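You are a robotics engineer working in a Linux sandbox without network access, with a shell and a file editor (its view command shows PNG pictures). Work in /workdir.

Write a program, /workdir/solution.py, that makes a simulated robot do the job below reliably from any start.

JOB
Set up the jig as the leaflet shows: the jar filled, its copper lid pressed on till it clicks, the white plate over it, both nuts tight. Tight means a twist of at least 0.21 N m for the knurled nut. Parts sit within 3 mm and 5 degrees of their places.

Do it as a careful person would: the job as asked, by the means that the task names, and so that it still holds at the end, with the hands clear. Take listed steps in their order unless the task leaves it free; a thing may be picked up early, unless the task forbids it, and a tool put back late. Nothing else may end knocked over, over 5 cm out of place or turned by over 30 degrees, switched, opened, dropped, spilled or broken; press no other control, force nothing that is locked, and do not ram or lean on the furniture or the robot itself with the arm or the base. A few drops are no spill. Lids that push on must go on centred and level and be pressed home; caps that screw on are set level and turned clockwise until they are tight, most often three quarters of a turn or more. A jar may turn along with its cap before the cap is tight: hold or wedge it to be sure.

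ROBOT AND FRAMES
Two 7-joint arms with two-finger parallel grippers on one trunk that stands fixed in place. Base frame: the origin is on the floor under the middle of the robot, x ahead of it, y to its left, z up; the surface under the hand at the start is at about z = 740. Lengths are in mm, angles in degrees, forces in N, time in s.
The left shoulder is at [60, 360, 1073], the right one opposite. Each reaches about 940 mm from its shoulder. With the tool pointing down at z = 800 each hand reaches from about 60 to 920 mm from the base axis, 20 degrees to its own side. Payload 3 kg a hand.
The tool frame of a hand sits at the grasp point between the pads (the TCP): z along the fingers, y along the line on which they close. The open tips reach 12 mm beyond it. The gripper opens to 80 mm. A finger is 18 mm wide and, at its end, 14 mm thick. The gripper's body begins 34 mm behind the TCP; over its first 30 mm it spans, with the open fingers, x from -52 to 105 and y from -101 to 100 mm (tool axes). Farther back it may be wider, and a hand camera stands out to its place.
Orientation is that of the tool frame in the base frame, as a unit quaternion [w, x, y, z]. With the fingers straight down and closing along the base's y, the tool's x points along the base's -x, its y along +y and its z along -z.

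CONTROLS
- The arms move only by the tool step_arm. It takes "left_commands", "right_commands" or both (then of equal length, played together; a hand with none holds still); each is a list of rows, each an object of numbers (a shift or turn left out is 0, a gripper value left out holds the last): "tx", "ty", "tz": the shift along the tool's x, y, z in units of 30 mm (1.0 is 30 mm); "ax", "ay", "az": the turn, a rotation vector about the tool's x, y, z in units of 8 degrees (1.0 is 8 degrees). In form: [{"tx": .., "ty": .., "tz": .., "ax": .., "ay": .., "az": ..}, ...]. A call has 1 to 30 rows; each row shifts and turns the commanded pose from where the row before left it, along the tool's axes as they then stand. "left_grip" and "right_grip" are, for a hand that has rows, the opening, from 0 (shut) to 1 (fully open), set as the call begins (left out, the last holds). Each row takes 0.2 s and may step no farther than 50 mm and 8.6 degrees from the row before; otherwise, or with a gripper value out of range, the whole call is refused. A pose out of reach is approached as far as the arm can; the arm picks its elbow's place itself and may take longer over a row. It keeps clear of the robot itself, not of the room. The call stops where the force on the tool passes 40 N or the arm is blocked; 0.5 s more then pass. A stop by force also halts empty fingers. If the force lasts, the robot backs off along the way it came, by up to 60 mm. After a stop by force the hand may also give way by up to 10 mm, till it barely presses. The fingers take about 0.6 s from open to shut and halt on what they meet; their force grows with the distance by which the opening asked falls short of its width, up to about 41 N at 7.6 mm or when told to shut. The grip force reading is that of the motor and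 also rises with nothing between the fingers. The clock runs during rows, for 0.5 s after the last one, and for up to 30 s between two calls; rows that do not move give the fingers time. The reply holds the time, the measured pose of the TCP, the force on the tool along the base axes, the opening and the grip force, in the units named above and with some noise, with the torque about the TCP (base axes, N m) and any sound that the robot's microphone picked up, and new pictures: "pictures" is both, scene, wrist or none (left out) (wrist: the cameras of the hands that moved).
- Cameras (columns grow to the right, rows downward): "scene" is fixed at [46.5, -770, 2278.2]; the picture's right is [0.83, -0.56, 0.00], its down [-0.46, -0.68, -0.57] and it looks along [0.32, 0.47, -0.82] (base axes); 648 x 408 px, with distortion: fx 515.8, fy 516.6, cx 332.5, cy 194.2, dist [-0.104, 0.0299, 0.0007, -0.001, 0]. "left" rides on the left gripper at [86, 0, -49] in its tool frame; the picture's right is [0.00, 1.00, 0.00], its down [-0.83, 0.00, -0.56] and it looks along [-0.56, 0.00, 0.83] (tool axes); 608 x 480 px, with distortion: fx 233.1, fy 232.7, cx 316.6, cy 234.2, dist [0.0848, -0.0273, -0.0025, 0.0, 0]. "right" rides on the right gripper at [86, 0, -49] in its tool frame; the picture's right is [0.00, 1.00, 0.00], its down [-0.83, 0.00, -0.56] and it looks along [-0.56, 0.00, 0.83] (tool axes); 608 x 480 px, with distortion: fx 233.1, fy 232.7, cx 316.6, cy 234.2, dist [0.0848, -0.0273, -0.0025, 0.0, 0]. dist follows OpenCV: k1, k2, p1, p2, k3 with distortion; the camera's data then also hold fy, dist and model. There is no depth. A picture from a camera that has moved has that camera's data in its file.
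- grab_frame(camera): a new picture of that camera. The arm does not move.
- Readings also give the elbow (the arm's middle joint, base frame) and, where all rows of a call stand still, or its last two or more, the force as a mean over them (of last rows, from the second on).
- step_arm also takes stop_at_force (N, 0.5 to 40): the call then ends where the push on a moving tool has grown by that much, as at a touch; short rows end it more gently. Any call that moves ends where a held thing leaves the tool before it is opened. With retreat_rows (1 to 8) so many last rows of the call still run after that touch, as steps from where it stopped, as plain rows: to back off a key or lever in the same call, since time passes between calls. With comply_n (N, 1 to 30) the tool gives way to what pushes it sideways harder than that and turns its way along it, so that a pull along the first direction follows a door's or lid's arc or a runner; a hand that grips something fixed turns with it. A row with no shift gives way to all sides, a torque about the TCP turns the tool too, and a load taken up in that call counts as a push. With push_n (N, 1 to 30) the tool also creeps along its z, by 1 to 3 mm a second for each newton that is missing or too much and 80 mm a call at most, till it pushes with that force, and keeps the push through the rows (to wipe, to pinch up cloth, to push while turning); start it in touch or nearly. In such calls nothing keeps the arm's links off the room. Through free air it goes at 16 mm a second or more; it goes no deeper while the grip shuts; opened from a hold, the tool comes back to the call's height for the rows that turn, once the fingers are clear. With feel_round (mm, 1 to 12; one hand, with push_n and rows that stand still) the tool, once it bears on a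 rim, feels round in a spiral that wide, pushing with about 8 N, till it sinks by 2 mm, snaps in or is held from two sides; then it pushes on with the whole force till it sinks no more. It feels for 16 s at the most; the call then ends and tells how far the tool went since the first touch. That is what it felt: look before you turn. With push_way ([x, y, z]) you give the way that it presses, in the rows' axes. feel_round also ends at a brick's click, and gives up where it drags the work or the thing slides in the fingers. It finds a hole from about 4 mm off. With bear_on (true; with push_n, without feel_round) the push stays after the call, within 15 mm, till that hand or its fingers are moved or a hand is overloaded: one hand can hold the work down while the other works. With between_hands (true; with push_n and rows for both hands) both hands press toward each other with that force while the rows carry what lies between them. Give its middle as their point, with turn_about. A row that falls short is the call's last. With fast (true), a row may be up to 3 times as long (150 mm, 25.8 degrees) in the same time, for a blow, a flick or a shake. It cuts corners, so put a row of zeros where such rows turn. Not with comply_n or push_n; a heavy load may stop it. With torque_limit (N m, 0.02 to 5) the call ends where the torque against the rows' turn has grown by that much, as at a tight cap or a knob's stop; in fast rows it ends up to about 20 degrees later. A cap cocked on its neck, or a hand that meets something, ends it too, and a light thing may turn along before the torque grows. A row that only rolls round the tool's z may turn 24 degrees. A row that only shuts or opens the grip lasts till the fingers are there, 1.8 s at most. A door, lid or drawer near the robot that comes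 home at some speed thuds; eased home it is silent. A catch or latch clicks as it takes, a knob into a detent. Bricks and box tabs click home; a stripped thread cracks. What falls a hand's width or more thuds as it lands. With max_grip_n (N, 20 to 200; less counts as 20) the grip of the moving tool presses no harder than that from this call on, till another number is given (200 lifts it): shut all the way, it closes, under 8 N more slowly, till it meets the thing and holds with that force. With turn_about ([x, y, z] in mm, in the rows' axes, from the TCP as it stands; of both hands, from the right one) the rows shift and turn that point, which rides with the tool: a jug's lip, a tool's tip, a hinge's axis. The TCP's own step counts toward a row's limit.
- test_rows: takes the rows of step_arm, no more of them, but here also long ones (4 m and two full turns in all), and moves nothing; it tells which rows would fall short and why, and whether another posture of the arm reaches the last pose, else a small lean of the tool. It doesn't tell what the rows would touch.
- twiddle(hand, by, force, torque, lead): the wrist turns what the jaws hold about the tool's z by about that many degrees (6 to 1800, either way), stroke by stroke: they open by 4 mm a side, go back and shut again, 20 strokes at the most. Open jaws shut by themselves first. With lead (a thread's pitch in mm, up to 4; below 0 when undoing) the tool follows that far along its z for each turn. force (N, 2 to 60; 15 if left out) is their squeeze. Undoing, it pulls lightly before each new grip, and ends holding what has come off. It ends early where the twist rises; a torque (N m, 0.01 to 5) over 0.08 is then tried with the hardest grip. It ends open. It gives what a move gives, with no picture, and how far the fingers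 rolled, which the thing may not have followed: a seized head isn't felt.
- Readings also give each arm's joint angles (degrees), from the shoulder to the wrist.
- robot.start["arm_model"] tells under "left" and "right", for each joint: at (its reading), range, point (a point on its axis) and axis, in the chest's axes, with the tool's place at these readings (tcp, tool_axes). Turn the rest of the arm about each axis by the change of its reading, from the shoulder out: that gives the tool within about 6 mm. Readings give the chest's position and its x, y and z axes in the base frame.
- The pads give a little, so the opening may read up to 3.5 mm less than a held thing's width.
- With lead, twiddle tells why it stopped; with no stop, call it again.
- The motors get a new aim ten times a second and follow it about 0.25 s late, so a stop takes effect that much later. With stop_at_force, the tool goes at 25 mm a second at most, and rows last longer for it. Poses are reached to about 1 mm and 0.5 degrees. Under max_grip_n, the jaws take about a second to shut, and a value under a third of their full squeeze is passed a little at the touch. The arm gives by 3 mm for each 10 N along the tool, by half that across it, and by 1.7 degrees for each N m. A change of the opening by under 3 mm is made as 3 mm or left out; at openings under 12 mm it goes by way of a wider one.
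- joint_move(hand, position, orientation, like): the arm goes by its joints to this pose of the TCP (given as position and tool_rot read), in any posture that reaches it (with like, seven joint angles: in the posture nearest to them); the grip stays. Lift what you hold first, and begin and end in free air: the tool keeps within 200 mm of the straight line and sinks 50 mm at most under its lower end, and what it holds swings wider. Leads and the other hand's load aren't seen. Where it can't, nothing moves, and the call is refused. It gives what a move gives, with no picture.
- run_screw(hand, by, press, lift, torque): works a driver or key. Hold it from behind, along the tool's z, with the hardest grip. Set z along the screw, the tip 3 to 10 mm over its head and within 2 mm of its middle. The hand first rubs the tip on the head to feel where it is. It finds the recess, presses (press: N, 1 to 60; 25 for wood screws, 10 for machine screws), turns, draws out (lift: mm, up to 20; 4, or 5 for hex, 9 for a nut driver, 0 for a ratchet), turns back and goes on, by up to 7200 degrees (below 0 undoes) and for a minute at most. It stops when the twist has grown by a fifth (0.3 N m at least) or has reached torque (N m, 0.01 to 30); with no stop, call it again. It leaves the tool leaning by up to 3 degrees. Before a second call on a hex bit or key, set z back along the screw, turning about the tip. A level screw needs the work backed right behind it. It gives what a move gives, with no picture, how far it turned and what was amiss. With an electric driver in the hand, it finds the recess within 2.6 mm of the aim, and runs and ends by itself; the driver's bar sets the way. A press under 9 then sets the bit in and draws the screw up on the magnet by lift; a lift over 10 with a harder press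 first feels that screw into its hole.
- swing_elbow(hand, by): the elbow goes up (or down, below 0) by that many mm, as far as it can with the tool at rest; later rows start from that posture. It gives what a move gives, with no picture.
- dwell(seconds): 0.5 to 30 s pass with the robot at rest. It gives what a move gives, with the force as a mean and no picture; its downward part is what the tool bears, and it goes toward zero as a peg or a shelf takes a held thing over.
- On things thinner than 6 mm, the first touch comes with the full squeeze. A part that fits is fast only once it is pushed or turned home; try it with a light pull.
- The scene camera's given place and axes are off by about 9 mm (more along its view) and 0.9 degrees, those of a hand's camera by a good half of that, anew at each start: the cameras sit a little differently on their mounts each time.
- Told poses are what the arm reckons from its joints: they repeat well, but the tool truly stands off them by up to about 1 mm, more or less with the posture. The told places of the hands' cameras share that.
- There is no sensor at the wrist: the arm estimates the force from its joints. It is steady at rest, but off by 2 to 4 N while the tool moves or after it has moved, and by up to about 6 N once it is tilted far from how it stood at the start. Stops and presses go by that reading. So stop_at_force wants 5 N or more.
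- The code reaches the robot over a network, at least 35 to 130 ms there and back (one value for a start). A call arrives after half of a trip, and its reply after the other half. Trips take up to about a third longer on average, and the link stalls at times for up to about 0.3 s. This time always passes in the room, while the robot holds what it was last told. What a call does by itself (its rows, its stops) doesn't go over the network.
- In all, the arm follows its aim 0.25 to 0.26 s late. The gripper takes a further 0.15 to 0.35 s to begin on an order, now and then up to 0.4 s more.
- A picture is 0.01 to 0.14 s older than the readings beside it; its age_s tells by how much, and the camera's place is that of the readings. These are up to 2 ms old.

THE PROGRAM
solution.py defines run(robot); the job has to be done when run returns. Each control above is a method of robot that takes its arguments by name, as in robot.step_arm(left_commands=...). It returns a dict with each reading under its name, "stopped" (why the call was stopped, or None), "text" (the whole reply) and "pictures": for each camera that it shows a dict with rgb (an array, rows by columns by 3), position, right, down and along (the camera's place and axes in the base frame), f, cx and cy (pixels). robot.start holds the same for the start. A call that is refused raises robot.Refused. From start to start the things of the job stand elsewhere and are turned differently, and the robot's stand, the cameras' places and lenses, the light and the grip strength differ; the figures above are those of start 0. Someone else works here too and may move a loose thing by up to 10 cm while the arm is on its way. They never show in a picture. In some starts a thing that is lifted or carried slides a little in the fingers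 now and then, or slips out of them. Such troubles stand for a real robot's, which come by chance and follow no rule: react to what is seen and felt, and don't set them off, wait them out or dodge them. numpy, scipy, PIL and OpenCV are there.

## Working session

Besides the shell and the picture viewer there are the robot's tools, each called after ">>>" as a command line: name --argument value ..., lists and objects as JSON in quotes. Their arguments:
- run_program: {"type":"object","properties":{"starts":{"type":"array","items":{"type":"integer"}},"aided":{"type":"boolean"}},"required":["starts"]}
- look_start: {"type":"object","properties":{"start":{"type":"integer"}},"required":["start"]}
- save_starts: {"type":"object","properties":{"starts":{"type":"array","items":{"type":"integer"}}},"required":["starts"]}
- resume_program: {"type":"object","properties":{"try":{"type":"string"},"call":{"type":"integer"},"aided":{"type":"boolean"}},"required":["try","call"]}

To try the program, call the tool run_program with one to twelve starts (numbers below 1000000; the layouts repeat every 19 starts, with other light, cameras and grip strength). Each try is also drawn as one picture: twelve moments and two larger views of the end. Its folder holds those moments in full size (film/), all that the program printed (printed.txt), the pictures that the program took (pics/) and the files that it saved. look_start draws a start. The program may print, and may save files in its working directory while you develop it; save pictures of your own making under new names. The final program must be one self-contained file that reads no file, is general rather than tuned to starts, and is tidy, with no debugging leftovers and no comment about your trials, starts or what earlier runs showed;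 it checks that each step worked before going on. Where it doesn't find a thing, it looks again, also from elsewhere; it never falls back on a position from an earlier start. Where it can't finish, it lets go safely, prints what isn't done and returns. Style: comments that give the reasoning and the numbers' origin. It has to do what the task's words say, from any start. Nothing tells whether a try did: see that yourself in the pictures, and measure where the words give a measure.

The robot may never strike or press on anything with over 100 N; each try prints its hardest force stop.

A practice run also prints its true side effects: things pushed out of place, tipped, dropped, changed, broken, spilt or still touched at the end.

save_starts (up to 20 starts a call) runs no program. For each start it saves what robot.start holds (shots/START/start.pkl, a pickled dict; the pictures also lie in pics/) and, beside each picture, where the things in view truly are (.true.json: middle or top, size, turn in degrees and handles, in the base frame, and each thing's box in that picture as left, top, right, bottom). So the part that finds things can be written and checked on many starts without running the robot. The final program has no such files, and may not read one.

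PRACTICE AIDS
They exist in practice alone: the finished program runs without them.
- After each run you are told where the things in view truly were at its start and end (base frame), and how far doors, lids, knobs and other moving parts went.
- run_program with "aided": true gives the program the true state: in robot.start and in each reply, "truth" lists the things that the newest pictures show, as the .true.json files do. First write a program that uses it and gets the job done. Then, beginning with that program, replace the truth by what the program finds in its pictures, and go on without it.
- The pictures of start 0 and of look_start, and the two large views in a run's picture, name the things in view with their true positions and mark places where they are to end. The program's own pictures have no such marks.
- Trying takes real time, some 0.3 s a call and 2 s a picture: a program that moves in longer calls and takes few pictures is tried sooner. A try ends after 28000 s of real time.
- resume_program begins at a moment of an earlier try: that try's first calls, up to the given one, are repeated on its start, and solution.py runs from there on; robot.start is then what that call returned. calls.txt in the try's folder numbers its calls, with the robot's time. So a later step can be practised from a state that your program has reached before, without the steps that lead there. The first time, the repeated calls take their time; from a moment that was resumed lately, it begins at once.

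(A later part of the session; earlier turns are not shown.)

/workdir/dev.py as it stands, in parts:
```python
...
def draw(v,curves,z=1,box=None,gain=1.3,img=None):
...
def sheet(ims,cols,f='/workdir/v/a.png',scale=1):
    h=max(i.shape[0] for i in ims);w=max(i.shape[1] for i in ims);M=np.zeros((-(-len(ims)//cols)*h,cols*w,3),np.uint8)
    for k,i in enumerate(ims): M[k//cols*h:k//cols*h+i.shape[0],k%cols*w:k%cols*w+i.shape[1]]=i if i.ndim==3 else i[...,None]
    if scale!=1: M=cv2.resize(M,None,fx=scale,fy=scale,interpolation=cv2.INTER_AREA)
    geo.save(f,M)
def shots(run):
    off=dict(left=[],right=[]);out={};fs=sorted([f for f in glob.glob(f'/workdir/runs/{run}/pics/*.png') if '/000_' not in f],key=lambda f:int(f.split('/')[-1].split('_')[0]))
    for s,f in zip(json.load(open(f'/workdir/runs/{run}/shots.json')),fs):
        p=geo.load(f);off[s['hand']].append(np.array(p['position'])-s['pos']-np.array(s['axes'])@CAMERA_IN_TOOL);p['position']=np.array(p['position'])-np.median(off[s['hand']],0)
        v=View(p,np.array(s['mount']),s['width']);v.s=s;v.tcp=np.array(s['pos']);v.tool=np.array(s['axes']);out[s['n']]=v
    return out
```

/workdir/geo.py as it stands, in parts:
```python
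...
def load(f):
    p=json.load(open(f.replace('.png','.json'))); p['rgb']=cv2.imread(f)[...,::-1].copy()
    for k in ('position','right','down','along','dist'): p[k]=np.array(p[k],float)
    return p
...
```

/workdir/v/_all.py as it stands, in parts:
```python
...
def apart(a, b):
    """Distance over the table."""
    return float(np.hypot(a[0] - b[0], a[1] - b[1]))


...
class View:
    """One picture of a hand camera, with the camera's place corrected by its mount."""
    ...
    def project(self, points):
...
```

>>> run_program --starts '[20,21,22,23,24,25,26,27]' --aided true

```text
start 20: the program ran to its end; ended at 328 s after 233 calls; force stops 0; side effects: jig plate was dropped, not set down; jig nut was dropped, not set down; jig nut was dropped, not set down; jig jar was dropped, not set down; picture: runs/019_start20/film.png
truly, at the start (base frame, mm): nest ring middle [810.0, -155.0, 749.0], turned -86.0 degrees; sample jar middle [801.0, 234.0, 811.0], turned -65.0 degrees; white hold-down plate middle [597.0, -220.0, 759.0], turned -79.0 degrees; sample bundle middle [631.0, 399.0, 795.0], turned -124.0 degrees; sample bundle middle [715.0, 376.0, 795.0], turned -60.0 degrees; sample bundle middle [922.0, 371.0, 795.0], turned -25.0 degrees; black spacer middle [652.0, -16.0, 752.0], turned -77.0 degrees; thick washer middle [683.0, -289.0, 744.0], turned -87.0 degrees; black spacer middle [708.0, -120.0, 752.0], turned -92.0 degrees; thick washer middle [704.0, -355.0, 744.0], turned -60.0 degrees; copper sample lid middle [634.0, 245.0, 747.0], turned -97.0 degrees; knurled nut middle [741.0, -300.0, 748.0], turned -55.0 degrees; knurled nut middle [894.0, -308.0, 748.0], turned -90.0 degrees; plate rest middle [597.0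, -220.0, 747.0], turned -79.0 degrees
truly, at the end (base frame, mm): nest ring middle [865.0, -194.0, 749.0], turned -89.0 degrees; sample jar middle [996.0, 326.0, 795.0], turned -62.0 degrees; white hold-down plate middle [677.0, -57.0, 770.0], turned -74.0 degrees; sample bundle middle [626.0, 441.0, 795.0], turned -98.0 degrees; sample bundle middle [715.0, 376.0, 795.0], turned -60.0 degrees; sample bundle middle [921.0, 372.0, 795.0], turned -23.0 degrees; black spacer middle [644.0, -20.0, 753.0], turned -80.0 degrees; thick washer middle [683.0, -289.0, 744.0], turned -87.0 degrees; black spacer middle [702.0, -124.0, 753.0], turned -91.0 degrees; thick washer middle [803.0, -130.0, 744.0], turned -83.0 degrees; copper sample lid middle [650.0, 317.0, 747.0], turned -29.0 degrees; knurled nut middle [725.0, -88.0, 754.0], turned 19.0 degrees; knurled nut middle [899.0, -173.0, 748.0], turned -76.0 degrees; plate rest middle [597.0, -220.0, 747.0], turned -79.0 degrees; leaflet middle [1077.0, -10.0, 873.0], turned -94.0 degrees

start 21: the program ran to its end; ended at 395 s after 272 calls; force stops 0; side effects: jig nut on the floor; jig nest was dropped, not set down; jig jar was dropped, not set down; jig nut was dropped, not set down; jig plate was dropped, not set down; jig nut was dropped, not set down; picture: runs/019_start21/film.png
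truly, at the start (base frame, mm): nest ring middle [828.0, -162.0, 749.0], turned -99.0 degrees; sample jar middle [797.0, 249.0, 811.0], turned -75.0 degrees; white hold-down plate middle [577.0, -127.0, 759.0], turned -87.0 degrees; sample bundle middle [621.0, 377.0, 795.0], turned -92.0 degrees; sample bundle middle [641.0, 447.0, 795.0], turned -86.0 degrees; sample bundle middle [718.0, 457.0, 795.0], turned -27.0 degrees; black spacer middle [650.0, -78.0, 752.0], turned -102.0 degrees; thick washer middle [655.0, -257.0, 744.0], turned -108.0 degrees; black spacer middle [712.0, -127.0, 752.0], turned -58.0 degrees; thick washer middle [811.0, -306.0, 744.0], turned -86.0 degrees; copper sample lid middle [606.0, 211.0, 747.0], turned -94.0 degrees; knurled nut middle [735.0, -326.0, 748.0], turned -84.0 degrees; knurled nut middle [857.0, -311.0, 748.0], turned -80.0 degrees; plate rest middle [577.0, -127.0, 747.0], turned -87.0 degrees
truly, at the end (base frame, mm): nest ring middle [825.0, -144.0, 749.0], turned -98.0 degrees; sample jar middle [804.0, 459.0, 795.0], turned 143.0 degrees; white hold-down plate middle [679.0, -2.0, 767.0], turned -99.0 degrees; sample bundle middle [621.0, 377.0, 795.0], turned -92.0 degrees; sample bundle middle [641.0, 447.0, 795.0], turned -86.0 degrees; sample bundle middle [713.0, 466.0, 795.0], turned -21.0 degrees; black spacer middle [649.0, -76.0, 753.0], turned -102.0 degrees; thick washer middle [655.0, -257.0, 744.0], turned -108.0 degrees; black spacer middle [712.0, -127.0, 752.0], turned -58.0 degrees; thick washer middle [774.0, -303.0, 744.0], turned 101.0 degrees; copper sample lid middle [602.0, 43.0, 747.0], turned -54.0 degrees; knurled nut middle [948.0, -357.0, 748.0], turned -174.0 degrees; plate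 rest middle [577.0, -127.0, 747.0], turned -87.0 degrees

start 22: the program ran to its end; ended at 459 s after 325 calls; force stops 2, the hardest at 56 N; side effects: jig spacer on the floor; jig jar was dropped, not set down; jig plate was dropped, not set down; jig nest was dropped, not set down; jig nut was dropped, not set down; jig nut was dropped, not set down; picture: runs/019_start22/film.png
truly, at the start (base frame, mm): nest ring middle [834.0, -143.0, 749.0], turned -84.0 degrees; sample jar middle [791.0, 254.0, 811.0], turned -91.0 degrees; white hold-down plate middle [618.0, -278.0, 759.0], turned -84.0 degrees; sample bundle middle [631.0, 451.0, 795.0], turned -116.0 degrees; sample bundle middle [716.0, 381.0, 795.0], turned -76.0 degrees; sample bundle middle [811.0, 361.0, 795.0], turned -78.0 degrees; black spacer middle [617.0, -85.0, 752.0], turned -61.0 degrees; thick washer middle [729.0, -200.0, 744.0], turned -94.0 degrees; black spacer middle [569.0, -84.0, 752.0], turned -72.0 degrees; thick washer middle [732.0, -369.0, 744.0], turned -75.0 degrees; copper sample lid middle [608.0, 241.0, 747.0], turned -106.0 degrees; knurled nut middle [770.0, -252.0, 748.0], turned -73.0 degrees; knurled nut middle [786.0, -341.0, 748.0], turned -123.0 degrees; plate rest middle [618.0, -278.0, 747.0], turned -84.0 degrees
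truly, at the end (base frame, mm): nest ring middle [843.0, -88.0, 764.0], turned -79.0 degrees; sample jar middle [665.0, 233.0, 811.0], turned 37.0 degrees; white hold-down plate middle [542.0, -39.0, 745.0], turned -107.0 degrees; sample bundle middle [631.0, 451.0, 795.0], turned -116.0 degrees; sample bundle middle [716.0, 381.0, 795.0], turned -76.0 degrees; sample bundle middle [811.0, 361.0, 795.0], turned -78.0 degrees; thick washer middle [729.0, -200.0, 744.0], turned -94.0 degrees; black spacer middle [632.0, -5.0, 750.0], turned -87.0 degrees; thick washer middle [698.0, -295.0, 744.0], turned 147.0 degrees; copper sample lid middle [585.0, 150.0, 747.0], turned 15.0 degrees; knurled nut middle [907.0, -123.0, 748.0], turned -136.0 degrees; knurled nut middle [872.0, -128.0, 749.0], turned 92.0 degrees; plate rest middle [619.0, -278.0, 747.0], turned -84.0 degrees

start 23: the program ran to its end; ended at 449 s after 309 calls; force stops 0; side effects: jig bundle on the floor; jig nut was dropped, not set down; jig jar was dropped, not set down; jig nest was dropped, not set down; jig nut was dropped, not set down; picture: runs/019_start23/film.png
truly, at the start (base frame, mm): nest ring middle [829.0, -141.0, 749.0], turned -109.0 degrees; sample jar middle [814.0, 287.0, 811.0], turned -78.0 degrees; white hold-down plate middle [603.0, -188.0, 759.0], turned -87.0 degrees; sample bundle middle [631.0, 460.0, 795.0], turned -101.0 degrees; sample bundle middle [708.0, 466.0, 795.0], turned -87.0 degrees; sample bundle middle [817.0, 430.0, 795.0], turned -25.0 degrees; black spacer middle [651.0, -25.0, 752.0], turned -70.0 degrees; thick washer middle [736.0, -267.0, 744.0], turned -80.0 degrees; black spacer middle [669.0, -159.0, 752.0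], turned -89.0 degrees; thick washer middle [687.0, -259.0, 744.0], turned -93.0 degrees; copper sample lid middle [647.0, 327.0, 747.0], turned -61.0 degrees; knurled nut middle [881.0, -288.0, 748.0], turned -99.0 degrees; knurled nut middle [804.0, -273.0, 748.0], turned -59.0 degrees; plate rest middle [603.0, -188.0, 747.0], turned -87.0 degrees
truly, at the end (base frame, mm): nest ring middle [786.0, 40.0, 763.0], turned -110.0 degrees; sample jar middle [808.0, 251.0, 811.0], turned -90.0 degrees; white hold-down plate middle [603.0, -188.0, 759.0], turned -87.0 degrees; sample bundle middle [-144.0, 278.0, 22.0], turned 93.0 degrees; sample bundle middle [708.0, 466.0, 795.0], turned -87.0 degrees; sample bundle middle [817.0, 430.0, 795.0], turned -25.0 degrees; black spacer middle [651.0, -25.0, 752.0], turned -70.0 degrees; thick washer middle [736.0, -267.0, 744.0], turned -80.0 degrees; black spacer middle [646.0, -171.0, 750.0], turned 48.0 degrees; thick washer middle [741.0, -182.0, 752.0], turned -98.0 degrees; copper sample lid middle [642.0, 146.0, 754.0], turned -80.0 degrees; knurled nut middle [842.0, -220.0, 752.0], turned -112.0 degrees; plate rest middle [603.0, -188.0, 747.0], turned -87.0 degrees; leaflet middle [1052.0, -64.0, 873.0], turned -83.0 degrees

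start 24: the program ran to its end; ended at 423 s after 303 calls; force stops 0; side effects: jig lid on the floor; jig bundle on the floor; jig nest was dropped, not set down; jig nut was dropped, not set down; jig plate was dropped, not set down; jig jar was dropped, not set down; picture: runs/019_start24/film.png
truly, at the start (base frame, mm): nest ring middle [809.0, -205.0, 749.0], turned -88.0 degrees; sample jar middle [794.0, 259.0, 811.0], turned -68.0 degrees; white hold-down plate middle [615.0, -253.0, 759.0], turned -89.0 degrees; sample bundle middle [594.0, 379.0, 795.0], turned -130.0 degrees; sample bundle middle [679.0, 434.0, 795.0], turned -70.0 degrees; sample bundle middle [840.0, 394.0, 795.0], turned -59.0 degrees; black spacer middle [614.0, -95.0, 752.0], turned -91.0 degrees; thick washer middle [703.0, -244.0, 744.0], turned -75.0 degrees; black spacer middle [683.0, -158.0, 752.0], turned -78.0 degrees; thick washer middle [696.0, -334.0, 744.0], turned -95.0 degrees; copper sample lid middle [621.0, 214.0, 747.0], turned -75.0 degrees; knurled nut middle [749.0, -349.0, 748.0], turned -104.0 degrees; knurled nut middle [933.0, -261.0, 748.0], turned -113.0 degrees; plate rest middle [615.0, -253.0, 747.0], turned -89.0 degrees
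truly, at the end (base frame, mm): nest ring middle [765.0, -145.0, 749.0], turned -87.0 degrees; sample jar middle [943.0, -125.0, 794.0], turned 14.0 degrees; white hold-down plate middle [692.0, -61.0, 766.0], turned -88.0 degrees; sample bundle middle [594.0, 379.0, 795.0], turned -130.0 degrees; sample bundle middle [-110.0, 799.0, 22.0], turned -129.0 degrees; sample bundle middle [840.0, 394.0, 795.0], turned -59.0 degrees; black spacer middle [610.0, -28.0, 750.0], turned -130.0 degrees; thick washer middle [703.0, -244.0, 744.0], turned -75.0 degrees; thick washer middle [677.0, -190.0, 744.0], turned -116.0 degrees; knurled nut middle [750.0, -112.0, 748.0], turned -40.0 degrees; knurled nut middle [933.0, -261.0, 748.0], turned -113.0 degrees; plate rest middle [615.0, -253.0, 747.0], turned -89.0 degrees; leaflet middle [1044.0, 5.0, 873.0], turned -76.0 degrees

start 25: the program ran to its end; ended at 440 s after 314 calls; force stops 0; side effects: jig lid on the floor; jig nut on the floor; jig nut was dropped, not set down; jig nest was dropped, not set down; jig jar was dropped, not set down; jig nut was dropped, not set down; picture: runs/019_start25/film.png
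truly, at the start (base frame, mm): nest ring middle [797.0, -173.0, 749.0], turned -82.0 degrees; sample jar middle [806.0, 258.0, 811.0], turned -53.0 degrees; white hold-down plate middle [600.0, -182.0, 759.0], turned -93.0 degrees; sample bundle middle [607.0, 441.0, 795.0], turned -86.0 degrees; sample bundle middle [707.0, 401.0, 795.0], turned -92.0 degrees; sample bundle middle [884.0, 424.0, 795.0], turned -79.0 degrees; black spacer middle [677.0, -149.0, 752.0], turned -120.0 degrees; thick washer middle [665.0, -283.0, 744.0], turned -79.0 degrees; black spacer middle [695.0, -228.0, 752.0], turned -91.0 degrees; thick washer middle [779.0, -363.0, 744.0], turned -85.0 degrees; copper sample lid middle [648.0, 303.0, 747.0], turned -92.0 degrees; knurled nut middle [756.0, -311.0, 748.0], turned -84.0 degrees; knurled nut middle [847.0, -347.0, 748.0], turned -79.0 degrees; plate rest middle [600.0, -182.0, 747.0], turned -93.0 degrees
truly, at the end (base frame, mm): nest ring middle [701.0, -66.0, 758.0], turned -95.0 degrees; sample jar middle [982.0, 336.0, 795.0], turned -67.0 degrees; white hold-down plate middle [599.0, -181.0, 759.0], turned -93.0 degrees; sample bundle middle [607.0, 441.0, 795.0], turned -86.0 degrees; sample bundle middle [784.0, 359.0, 762.0], turned -38.0 degrees; sample bundle middle [899.0, 491.0, 762.0], turned -13.0 degrees; black spacer middle [677.0, -149.0, 752.0], turned -120.0 degrees; thick washer middle [712.0, -107.0, 744.0], turned 122.0 degrees; black spacer middle [671.0, -92.0, 750.0], turned 11.0 degrees; thick washer middle [779.0, -363.0, 744.0], turned -85.0 degrees; copper sample lid middle [619.0, -55.0, 7.0], turned -176.0 degrees; knurled nut middle [648.0, -192.0, 748.0], turned -125.0 degrees; knurled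 nut middle [1099.0, -1483.0, 15.0], turned 94.0 degrees; plate rest middle [600.0, -182.0, 747.0], turned -93.0 degrees

start 26: the program ran to its end; ended at 488 s after 330 calls; force stops 0; side effects: jig nest was dropped, not set down; jig nut was dropped, not set down; jig jar was dropped, not set down; jig nut was dropped, not set down; jig plate was dropped, not set down; picture: runs/019_start26/film.png
truly, at the start (base frame, mm): nest ring middle [837.0, -175.0, 749.0], turned -101.0 degrees; sample jar middle [838.0, 274.0, 811.0], turned -114.0 degrees; white hold-down plate middle [588.0, -194.0, 759.0], turned -84.0 degrees; sample bundle middle [609.0, 387.0, 795.0], turned -147.0 degrees; sample bundle middle [698.0, 463.0, 795.0], turned -68.0 degrees; sample bundle middle [835.0, 440.0, 795.0], turned -83.0 degrees; black spacer middle [651.0, -28.0, 752.0], turned -105.0 degrees; thick washer middle [712.0, -253.0, 744.0], turned -126.0 degrees; black spacer middle [666.0, -161.0, 752.0], turned -109.0 degrees; thick washer middle [638.0, -370.0, 744.0], turned -102.0 degrees; copper sample lid middle [609.0, 200.0, 747.0], turned -80.0 degrees; knurled nut middle [745.0, -341.0, 748.0], turned -76.0 degrees; knurled nut middle [892.0, -290.0, 748.0], turned -79.0 degrees
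truly, at the end (base frame, mm): nest ring middle [814.0, 36.0, 768.0], turned -101.0 degrees; sample jar middle [825.0, 235.0, 811.0], turned 166.0 degrees; white hold-down plate middle [624.0, -118.0, 756.0], turned -26.0 degrees; sample bundle middle [794.0, 394.0, 762.0], turned -86.0 degrees; sample bundle middle [835.0, 440.0, 795.0], turned -83.0 degrees; black spacer middle [651.0, -28.0, 752.0], turned -105.0 degrees; thick washer middle [750.0, -156.0, 744.0], turned -73.0 degrees; black spacer middle [786.0, -90.0, 752.0], turned 149.0 degrees; thick washer middle [638.0, -370.0, 744.0], turned -102.0 degrees; copper sample lid middle [746.0, 57.0, 763.0], turned -39.0 degrees; knurled nut middle [994.0, -568.0, 748.0], turned 149.0 degrees; plate rest middle [580.0, -194.0, 747.0], turned -78.0 degrees

start 27: the program ran to its end; ended at 457 s after 321 calls; force stops 0; side effects: jig plate on the floor; jig nut on the floor; jig nest was dropped, not set down; jig nut was dropped, not set down; jig plate was dropped, not set down; jig nut was dropped, not set down; picture: runs/019_start27/film.png
truly, at the start (base frame, mm): nest ring middle [815.0, -188.0, 749.0], turned -70.0 degrees; sample jar middle [846.0, 270.0, 811.0], turned -89.0 degrees; white hold-down plate middle [617.0, -132.0, 759.0], turned -84.0 degrees; sample bundle middle [621.0, 414.0, 795.0], turned -77.0 degrees; sample bundle middle [698.0, 400.0, 795.0], turned -105.0 degrees; sample bundle middle [884.0, 428.0, 795.0], turned -51.0 degrees; black spacer middle [699.0, -145.0, 752.0], turned -95.0 degrees; thick washer middle [603.0, -283.0, 744.0], turned -93.0 degrees; black spacer middle [698.0, -193.0, 752.0], turned -84.0 degrees; thick washer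 middle [588.0, -328.0, 744.0], turned -71.0 degrees; copper sample lid middle [619.0, 217.0, 747.0], turned -98.0 degrees; knurled nut middle [748.0, -339.0, 748.0], turned -77.0 degrees; knurled nut middle [888.0, -329.0, 748.0], turned -87.0 degrees; plate rest middle [617.0, -132.0, 747.0], turned -84.0 degrees
truly, at the end (base frame, mm): nest ring middle [826.0, 197.0, 756.0], turned 24.0 degrees; sample jar middle [1059.0, 311.0, 795.0], turned 150.0 degrees; white hold-down plate middle [334.0, -87.0, 5.0], turned 5.0 degrees; sample bundle middle [616.0, 441.0, 795.0], turned -87.0 degrees; sample bundle middle [594.0, 404.0, 761.0], turned -116.0 degrees; sample bundle middle [896.0, 510.0, 762.0], turned -6.0 degrees; black spacer middle [760.0, -95.0, 750.0], turned 13.0 degrees; thick washer middle [609.0, -282.0, 744.0], turned -100.0 degrees; black spacer middle [784.0, -106.0, 750.0], turned -38.0 degrees; thick washer middle [679.0, -116.0, 744.0], turned -71.0 degrees; copper sample lid middle [589.0, 135.0, 747.0], turned -67.0 degrees; knurled nut middle [574.0, -278.0, 748.0], turned 40.0 degrees; plate rest middle [574.0, -130.0, 747.0], turned -31.0 degrees
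```

```bash
cd /workdir && grep -hE "FELL|LOST|skip" runs/019_start*/log.txt | sed -E 's/^[0-9]+ //; s/shots.*//; s/\. / /g; s/\.\]/]/g; s/ +/ /g' | sort | cut -c1-75 | awk '{printf "%s | ", $0} NR%2==0{print ""}'
```

```text
FELL bundle [571 292 771] yaw 91.0 tilt 100 from [ 648.7 379.3 1067.6]  | FELL bundle [594 379 795] yaw -130.0 tilt 0 from [ 722.4 149.1 1066.6]  | 
FELL bundle [594 404 761] yaw -116.0 tilt 90 from [ 722.2 188.4 1067.2]  | FELL bundle [784 359 762] yaw -38.0 tilt 90 from [ 716.6 277.6 1067.2]  | 
FELL bundle [794 394 762] yaw -86.0 tilt 90 from [ 706.1 334.8 1066.9]  | FELL jar [ 918 -128 794] yaw 23.0 tilt 90 from [ 755.3 119.1 1089.2]  | 
FELL jar [1079 299 795] yaw 150.0 tilt 90 from [ 780.5 218.6 1088.9]  | FELL jar [787 133 996] yaw -57.0 tilt 19 from [ 768 177.4 1088.4]  | 
FELL jar [804 459 795] yaw 143.0 tilt 90 from [ 775.4 206.1 1091.4]  | FELL jar [808 251 811] yaw -90.0 tilt 0 from [ 752.9 133.2 1089.8]  | 
FELL jar [825 235 811] yaw 166.0 tilt 0 from [ 767.5 156.5 1089.6]  | FELL jar [982 336 795] yaw -67.0 tilt 90 from [ 756.3 203.9 1088.8]  | 
FELL jar [996 326 795] yaw -62.0 tilt 90 from [ 756.5 125 1089.7]  | FELL lid [ 711 -577 7] yaw -129.0 tilt 0 from [743.5 43.8 971.2]  | 
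FELL lid [585 149 747] yaw 15.0 tilt 180 from [706.5 99.2 970.2]  | FELL lid [589 135 747] yaw -67.0 tilt 0 from [676.7 140.7 970.9]  | 
FELL lid [591 48 48] yaw -173.0 tilt 65 from [731.8 66.8 971.5]  | FELL lid [627 41 766] yaw -51.0 tilt 23 from [648.8 162.8 971.6]  | 
FELL lid [642 146 754] yaw -80.0 tilt 172 from [711.1 136.2 971.6]  | FELL lid [650 317 747] yaw -29.0 tilt 0 from [661.3 197.9 971.2]  | 
FELL lid [748 49 763] yaw -35.0 tilt 0 from [773 11.2 970.7]  | FELL nut [ 574 -278 748] yaw 40.0 tilt 180 from [ 747 -218.3 971.2]  | 
FELL nut [ 574 -278 748] yaw 40.0 tilt 180 from [ 826.5 -209.7 973.6]  | FELL nut [ 648 -192 748] yaw -125.0 tilt 180 from [ 748.6 -164.9 971.4]  | 
FELL nut [ 648 -192 748] yaw -125.0 tilt 180 from [743.5 -57.6 974.3]  | FELL nut [ 750 -112 748] yaw -40.0 tilt 0 from [ 746.6 -187.7 971 ]  | 
FELL nut [ 842 -219 752] yaw -112.0 tilt 43 from [ 842.6 -219.3 971.2]  | FELL nut [ 857 -311 748] yaw -80.0 tilt 0 from [ 736.9 -282.6 971.1]  | 
FELL nut [ 873 -127 748] yaw 94.0 tilt 0 from [ 749.9 -100.8 973.2]  | FELL nut [ 899 -173 748] yaw -76.0 tilt 180 from [ 817 -178.2 973.7]  | 
FELL nut [ 911 -125 752] yaw -128.0 tilt 43 from [734.9 -14.1 969.8]  | FELL nut [ 948 -357 748] yaw -174.0 tilt 180 from [ 803.3 -191.4 973.7]  | 
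FELL nut [ 950 -264 748] yaw 53.0 tilt 0 from [ 771.1 -146 973.4]  | FELL nut [ 994 -568 748] yaw 149.0 tilt 180 from [ 743.5 -231.9 971.6]  | 
FELL nut [725 -88 754] yaw 19.0 tilt 151 from [740.4 -56.8 971.6]  | FELL nut [798 0 760] yaw 36.0 tilt 180 from [ 786.7 -119.2 972.7]  | 
FELL plate [ 624 -118 756] yaw -26.0 tilt 15 from [ 637.3 -114.1 971 ]  | FELL plate [334 -87 5] yaw 5.0 tilt 180 from [759 79.6 969.6]  | 
FELL plate [542 -39 745] yaw -107.0 tilt 180 from [729.6 27.1 969.4]  | FELL plate [673 -2 766] yaw -94.0 tilt 3 from [692.7 -1.9 971 ]  | 
FELL plate [677 -57 770] yaw -73.0 tilt 13 from [718.4 11.5 970.3]  | FELL plate [692 -61 766] yaw -88.0 tilt 2 from [714.7 -10.3 971.6]  | 
FELL ring [ 766 -143 749] yaw -87.0 tilt 0 from [ 794.9 -179.7 973.8]  | FELL ring [ 825 -144 749] yaw -98.0 tilt 0 from [ 766.1 -159 974.5]  | 
FELL ring [707 -64 759] yaw -87.0 tilt 9 from [765.2 -49.4 973.3]  | FELL ring [786 40 763] yaw -110.0 tilt 3 from [761 -18.6 973.7]  | 
FELL ring [814 36 768] yaw -101.0 tilt 17 from [733.5 86.7 974.1]  | FELL ring [826 197 756] yaw 24.0 tilt 174 from [745.3 30.5 975.1]  | 
FELL ring [843 -88 764] yaw -79.0 tilt 2 from [ 776.3 -125.1 974 ]  | FELL spacer [ 646 -171 750] yaw 48.0 tilt 90 from [763.2 -12.2 976.3]  | 
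FELL spacer [610 -28 750] yaw -130.0 tilt 90 from [758.6 182.7 974.2]  | FELL spacer [632 -5 750] yaw -87.0 tilt 90 from [621.4 -83.2 975.9]  | 
FELL spacer [632 -5 750] yaw -87.0 tilt 90 from [685 74.4 973.8]  | FELL spacer [686 -90 750] yaw -166.0 tilt 90 from [730.6 -86.2 975.2]  | 
FELL spacer [760 -95 750] yaw 13.0 tilt 90 from [ 704.4 -170.7 973.2]  | FELL spacer [786 -90 752] yaw 149.0 tilt 180 from [ 683.7 -131.7 973.2]  | 
FELL washer [ 677 -190 744] yaw -116.0 tilt 180 from [ 725.7 -136.9 970.6]  | FELL washer [ 679 -116 744] yaw -71.0 tilt 0 from [ 698.3 -120.6 969.9]  | 
FELL washer [ 698 -295 744] yaw 147.0 tilt 180 from [ 734.7 -355.8 971.3]  | FELL washer [ 712 -107 744] yaw 122.0 tilt 180 from [ 717.7 -117.4 970.8]  | 
FELL washer [ 741 -182 752] yaw -98.0 tilt 90 from [ 719 -137 969.9]  | FELL washer [ 750 -156 744] yaw -72.0 tilt 180 from [ 724.4 -145.3 971 ]  | 
FELL washer [ 774 -303 744] yaw 101.0 tilt 180 from [ 800.9 -272.1 970.9]  | FELL washer [ 803 -130 744] yaw -83.0 tilt 0 from [ 728.8 -133.6 971 ]  | 
skip the hand met something over the nut at (932, -261) | skip the hand met something over the plate at (599, -183) | 
skip the hand met something over the plate at (605, -187) | skip the hand met something over the spacer at (677, -150) | 
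skip the hand met something over the spacer at (712, -126) | skip the left arm was stopped: stopped in row 3 (left hand): the force on t | 
skip things round the bundle at (631, 400) are not where they were | skip things round the bundle at (718, 457) are not where they were | 
skip things round the ring at (810, -156) are not where they were | skip things round the spacer at (650, -78) are not where they were | 
skip things round the spacer at (683, -158) are not where they were | skip things round the spacer at (699, -144) are not where they were | 
skip things round the spacer at (707, -122) are not where they were | 
```

```bash
cd /workdir && cat > fell.py <<'EOF'
from dev import *
import re,os
def cases():
    if os.path.exists('v/fell.pkl'): return pickle.load(open('v/fell.pkl','rb'))
    out=[]
    for d in sorted(glob.glob('runs/019_start*')):
        S=shots(d[5:])
        for l in open(d+'/log.txt'):
            m=re.match(r'\d+ FELL (\w+) \[(.*?)\] yaw (\S+) tilt (\S+) from .* shots (\d+) (\d+)',l)
            if not m: continue
            V=[v for n,v in S.items() if int(m[5])<n<=int(m[6])]; c=np.array(m[2].split(),float)
            if len(V)<4 or c[2]<700: continue
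            T={}
            for v in V:
                for t in v.s['truth']:
                    T={k:x for k,x in T.items() if not(k[0]==t[0] and apart(k[1],t[1])<8)}; T[t[0],tuple(t[1])]=t
            out.append(dict(run=d[5:],kind=m[1],c=c,tilt=float(m[4]),truth=list(T.values()),pics=[(v.picture,v.mount,v.opening) for v in V]))
    pickle.dump(out,open('v/fell.pkl','wb')); return out
def views(c): return [View(*p) for p in c['pics']]
if __name__=='__main__':
    C=cases(); print(len(C)); ims=[]
    want=[('nut',180),('nut',43),('nut',0),('spacer',90),('washer',90),('bundle',90),('jar',90),('lid',180),('lid',23),('plate',13)]
    for k,t in want:
        c=[c for c in C if c['kind']==k and c['tilt']==t][0]
        for v in views(c)[:4:2]+views(c)[3:]:
            r=int({'bundle':70,'jar':110,'lid':70,'plate':130}.get(k,25)); u=v.project(c['c'])
            ims.append(cv2.resize(draw(v,[],3,(u[0]-r,u[1]-r,u[0]+r,u[1]+r),1.1),(230,230),interpolation=cv2.INTER_AREA))
    sheet(ims,6)
EOF
python fell.py
```

```text
60
```

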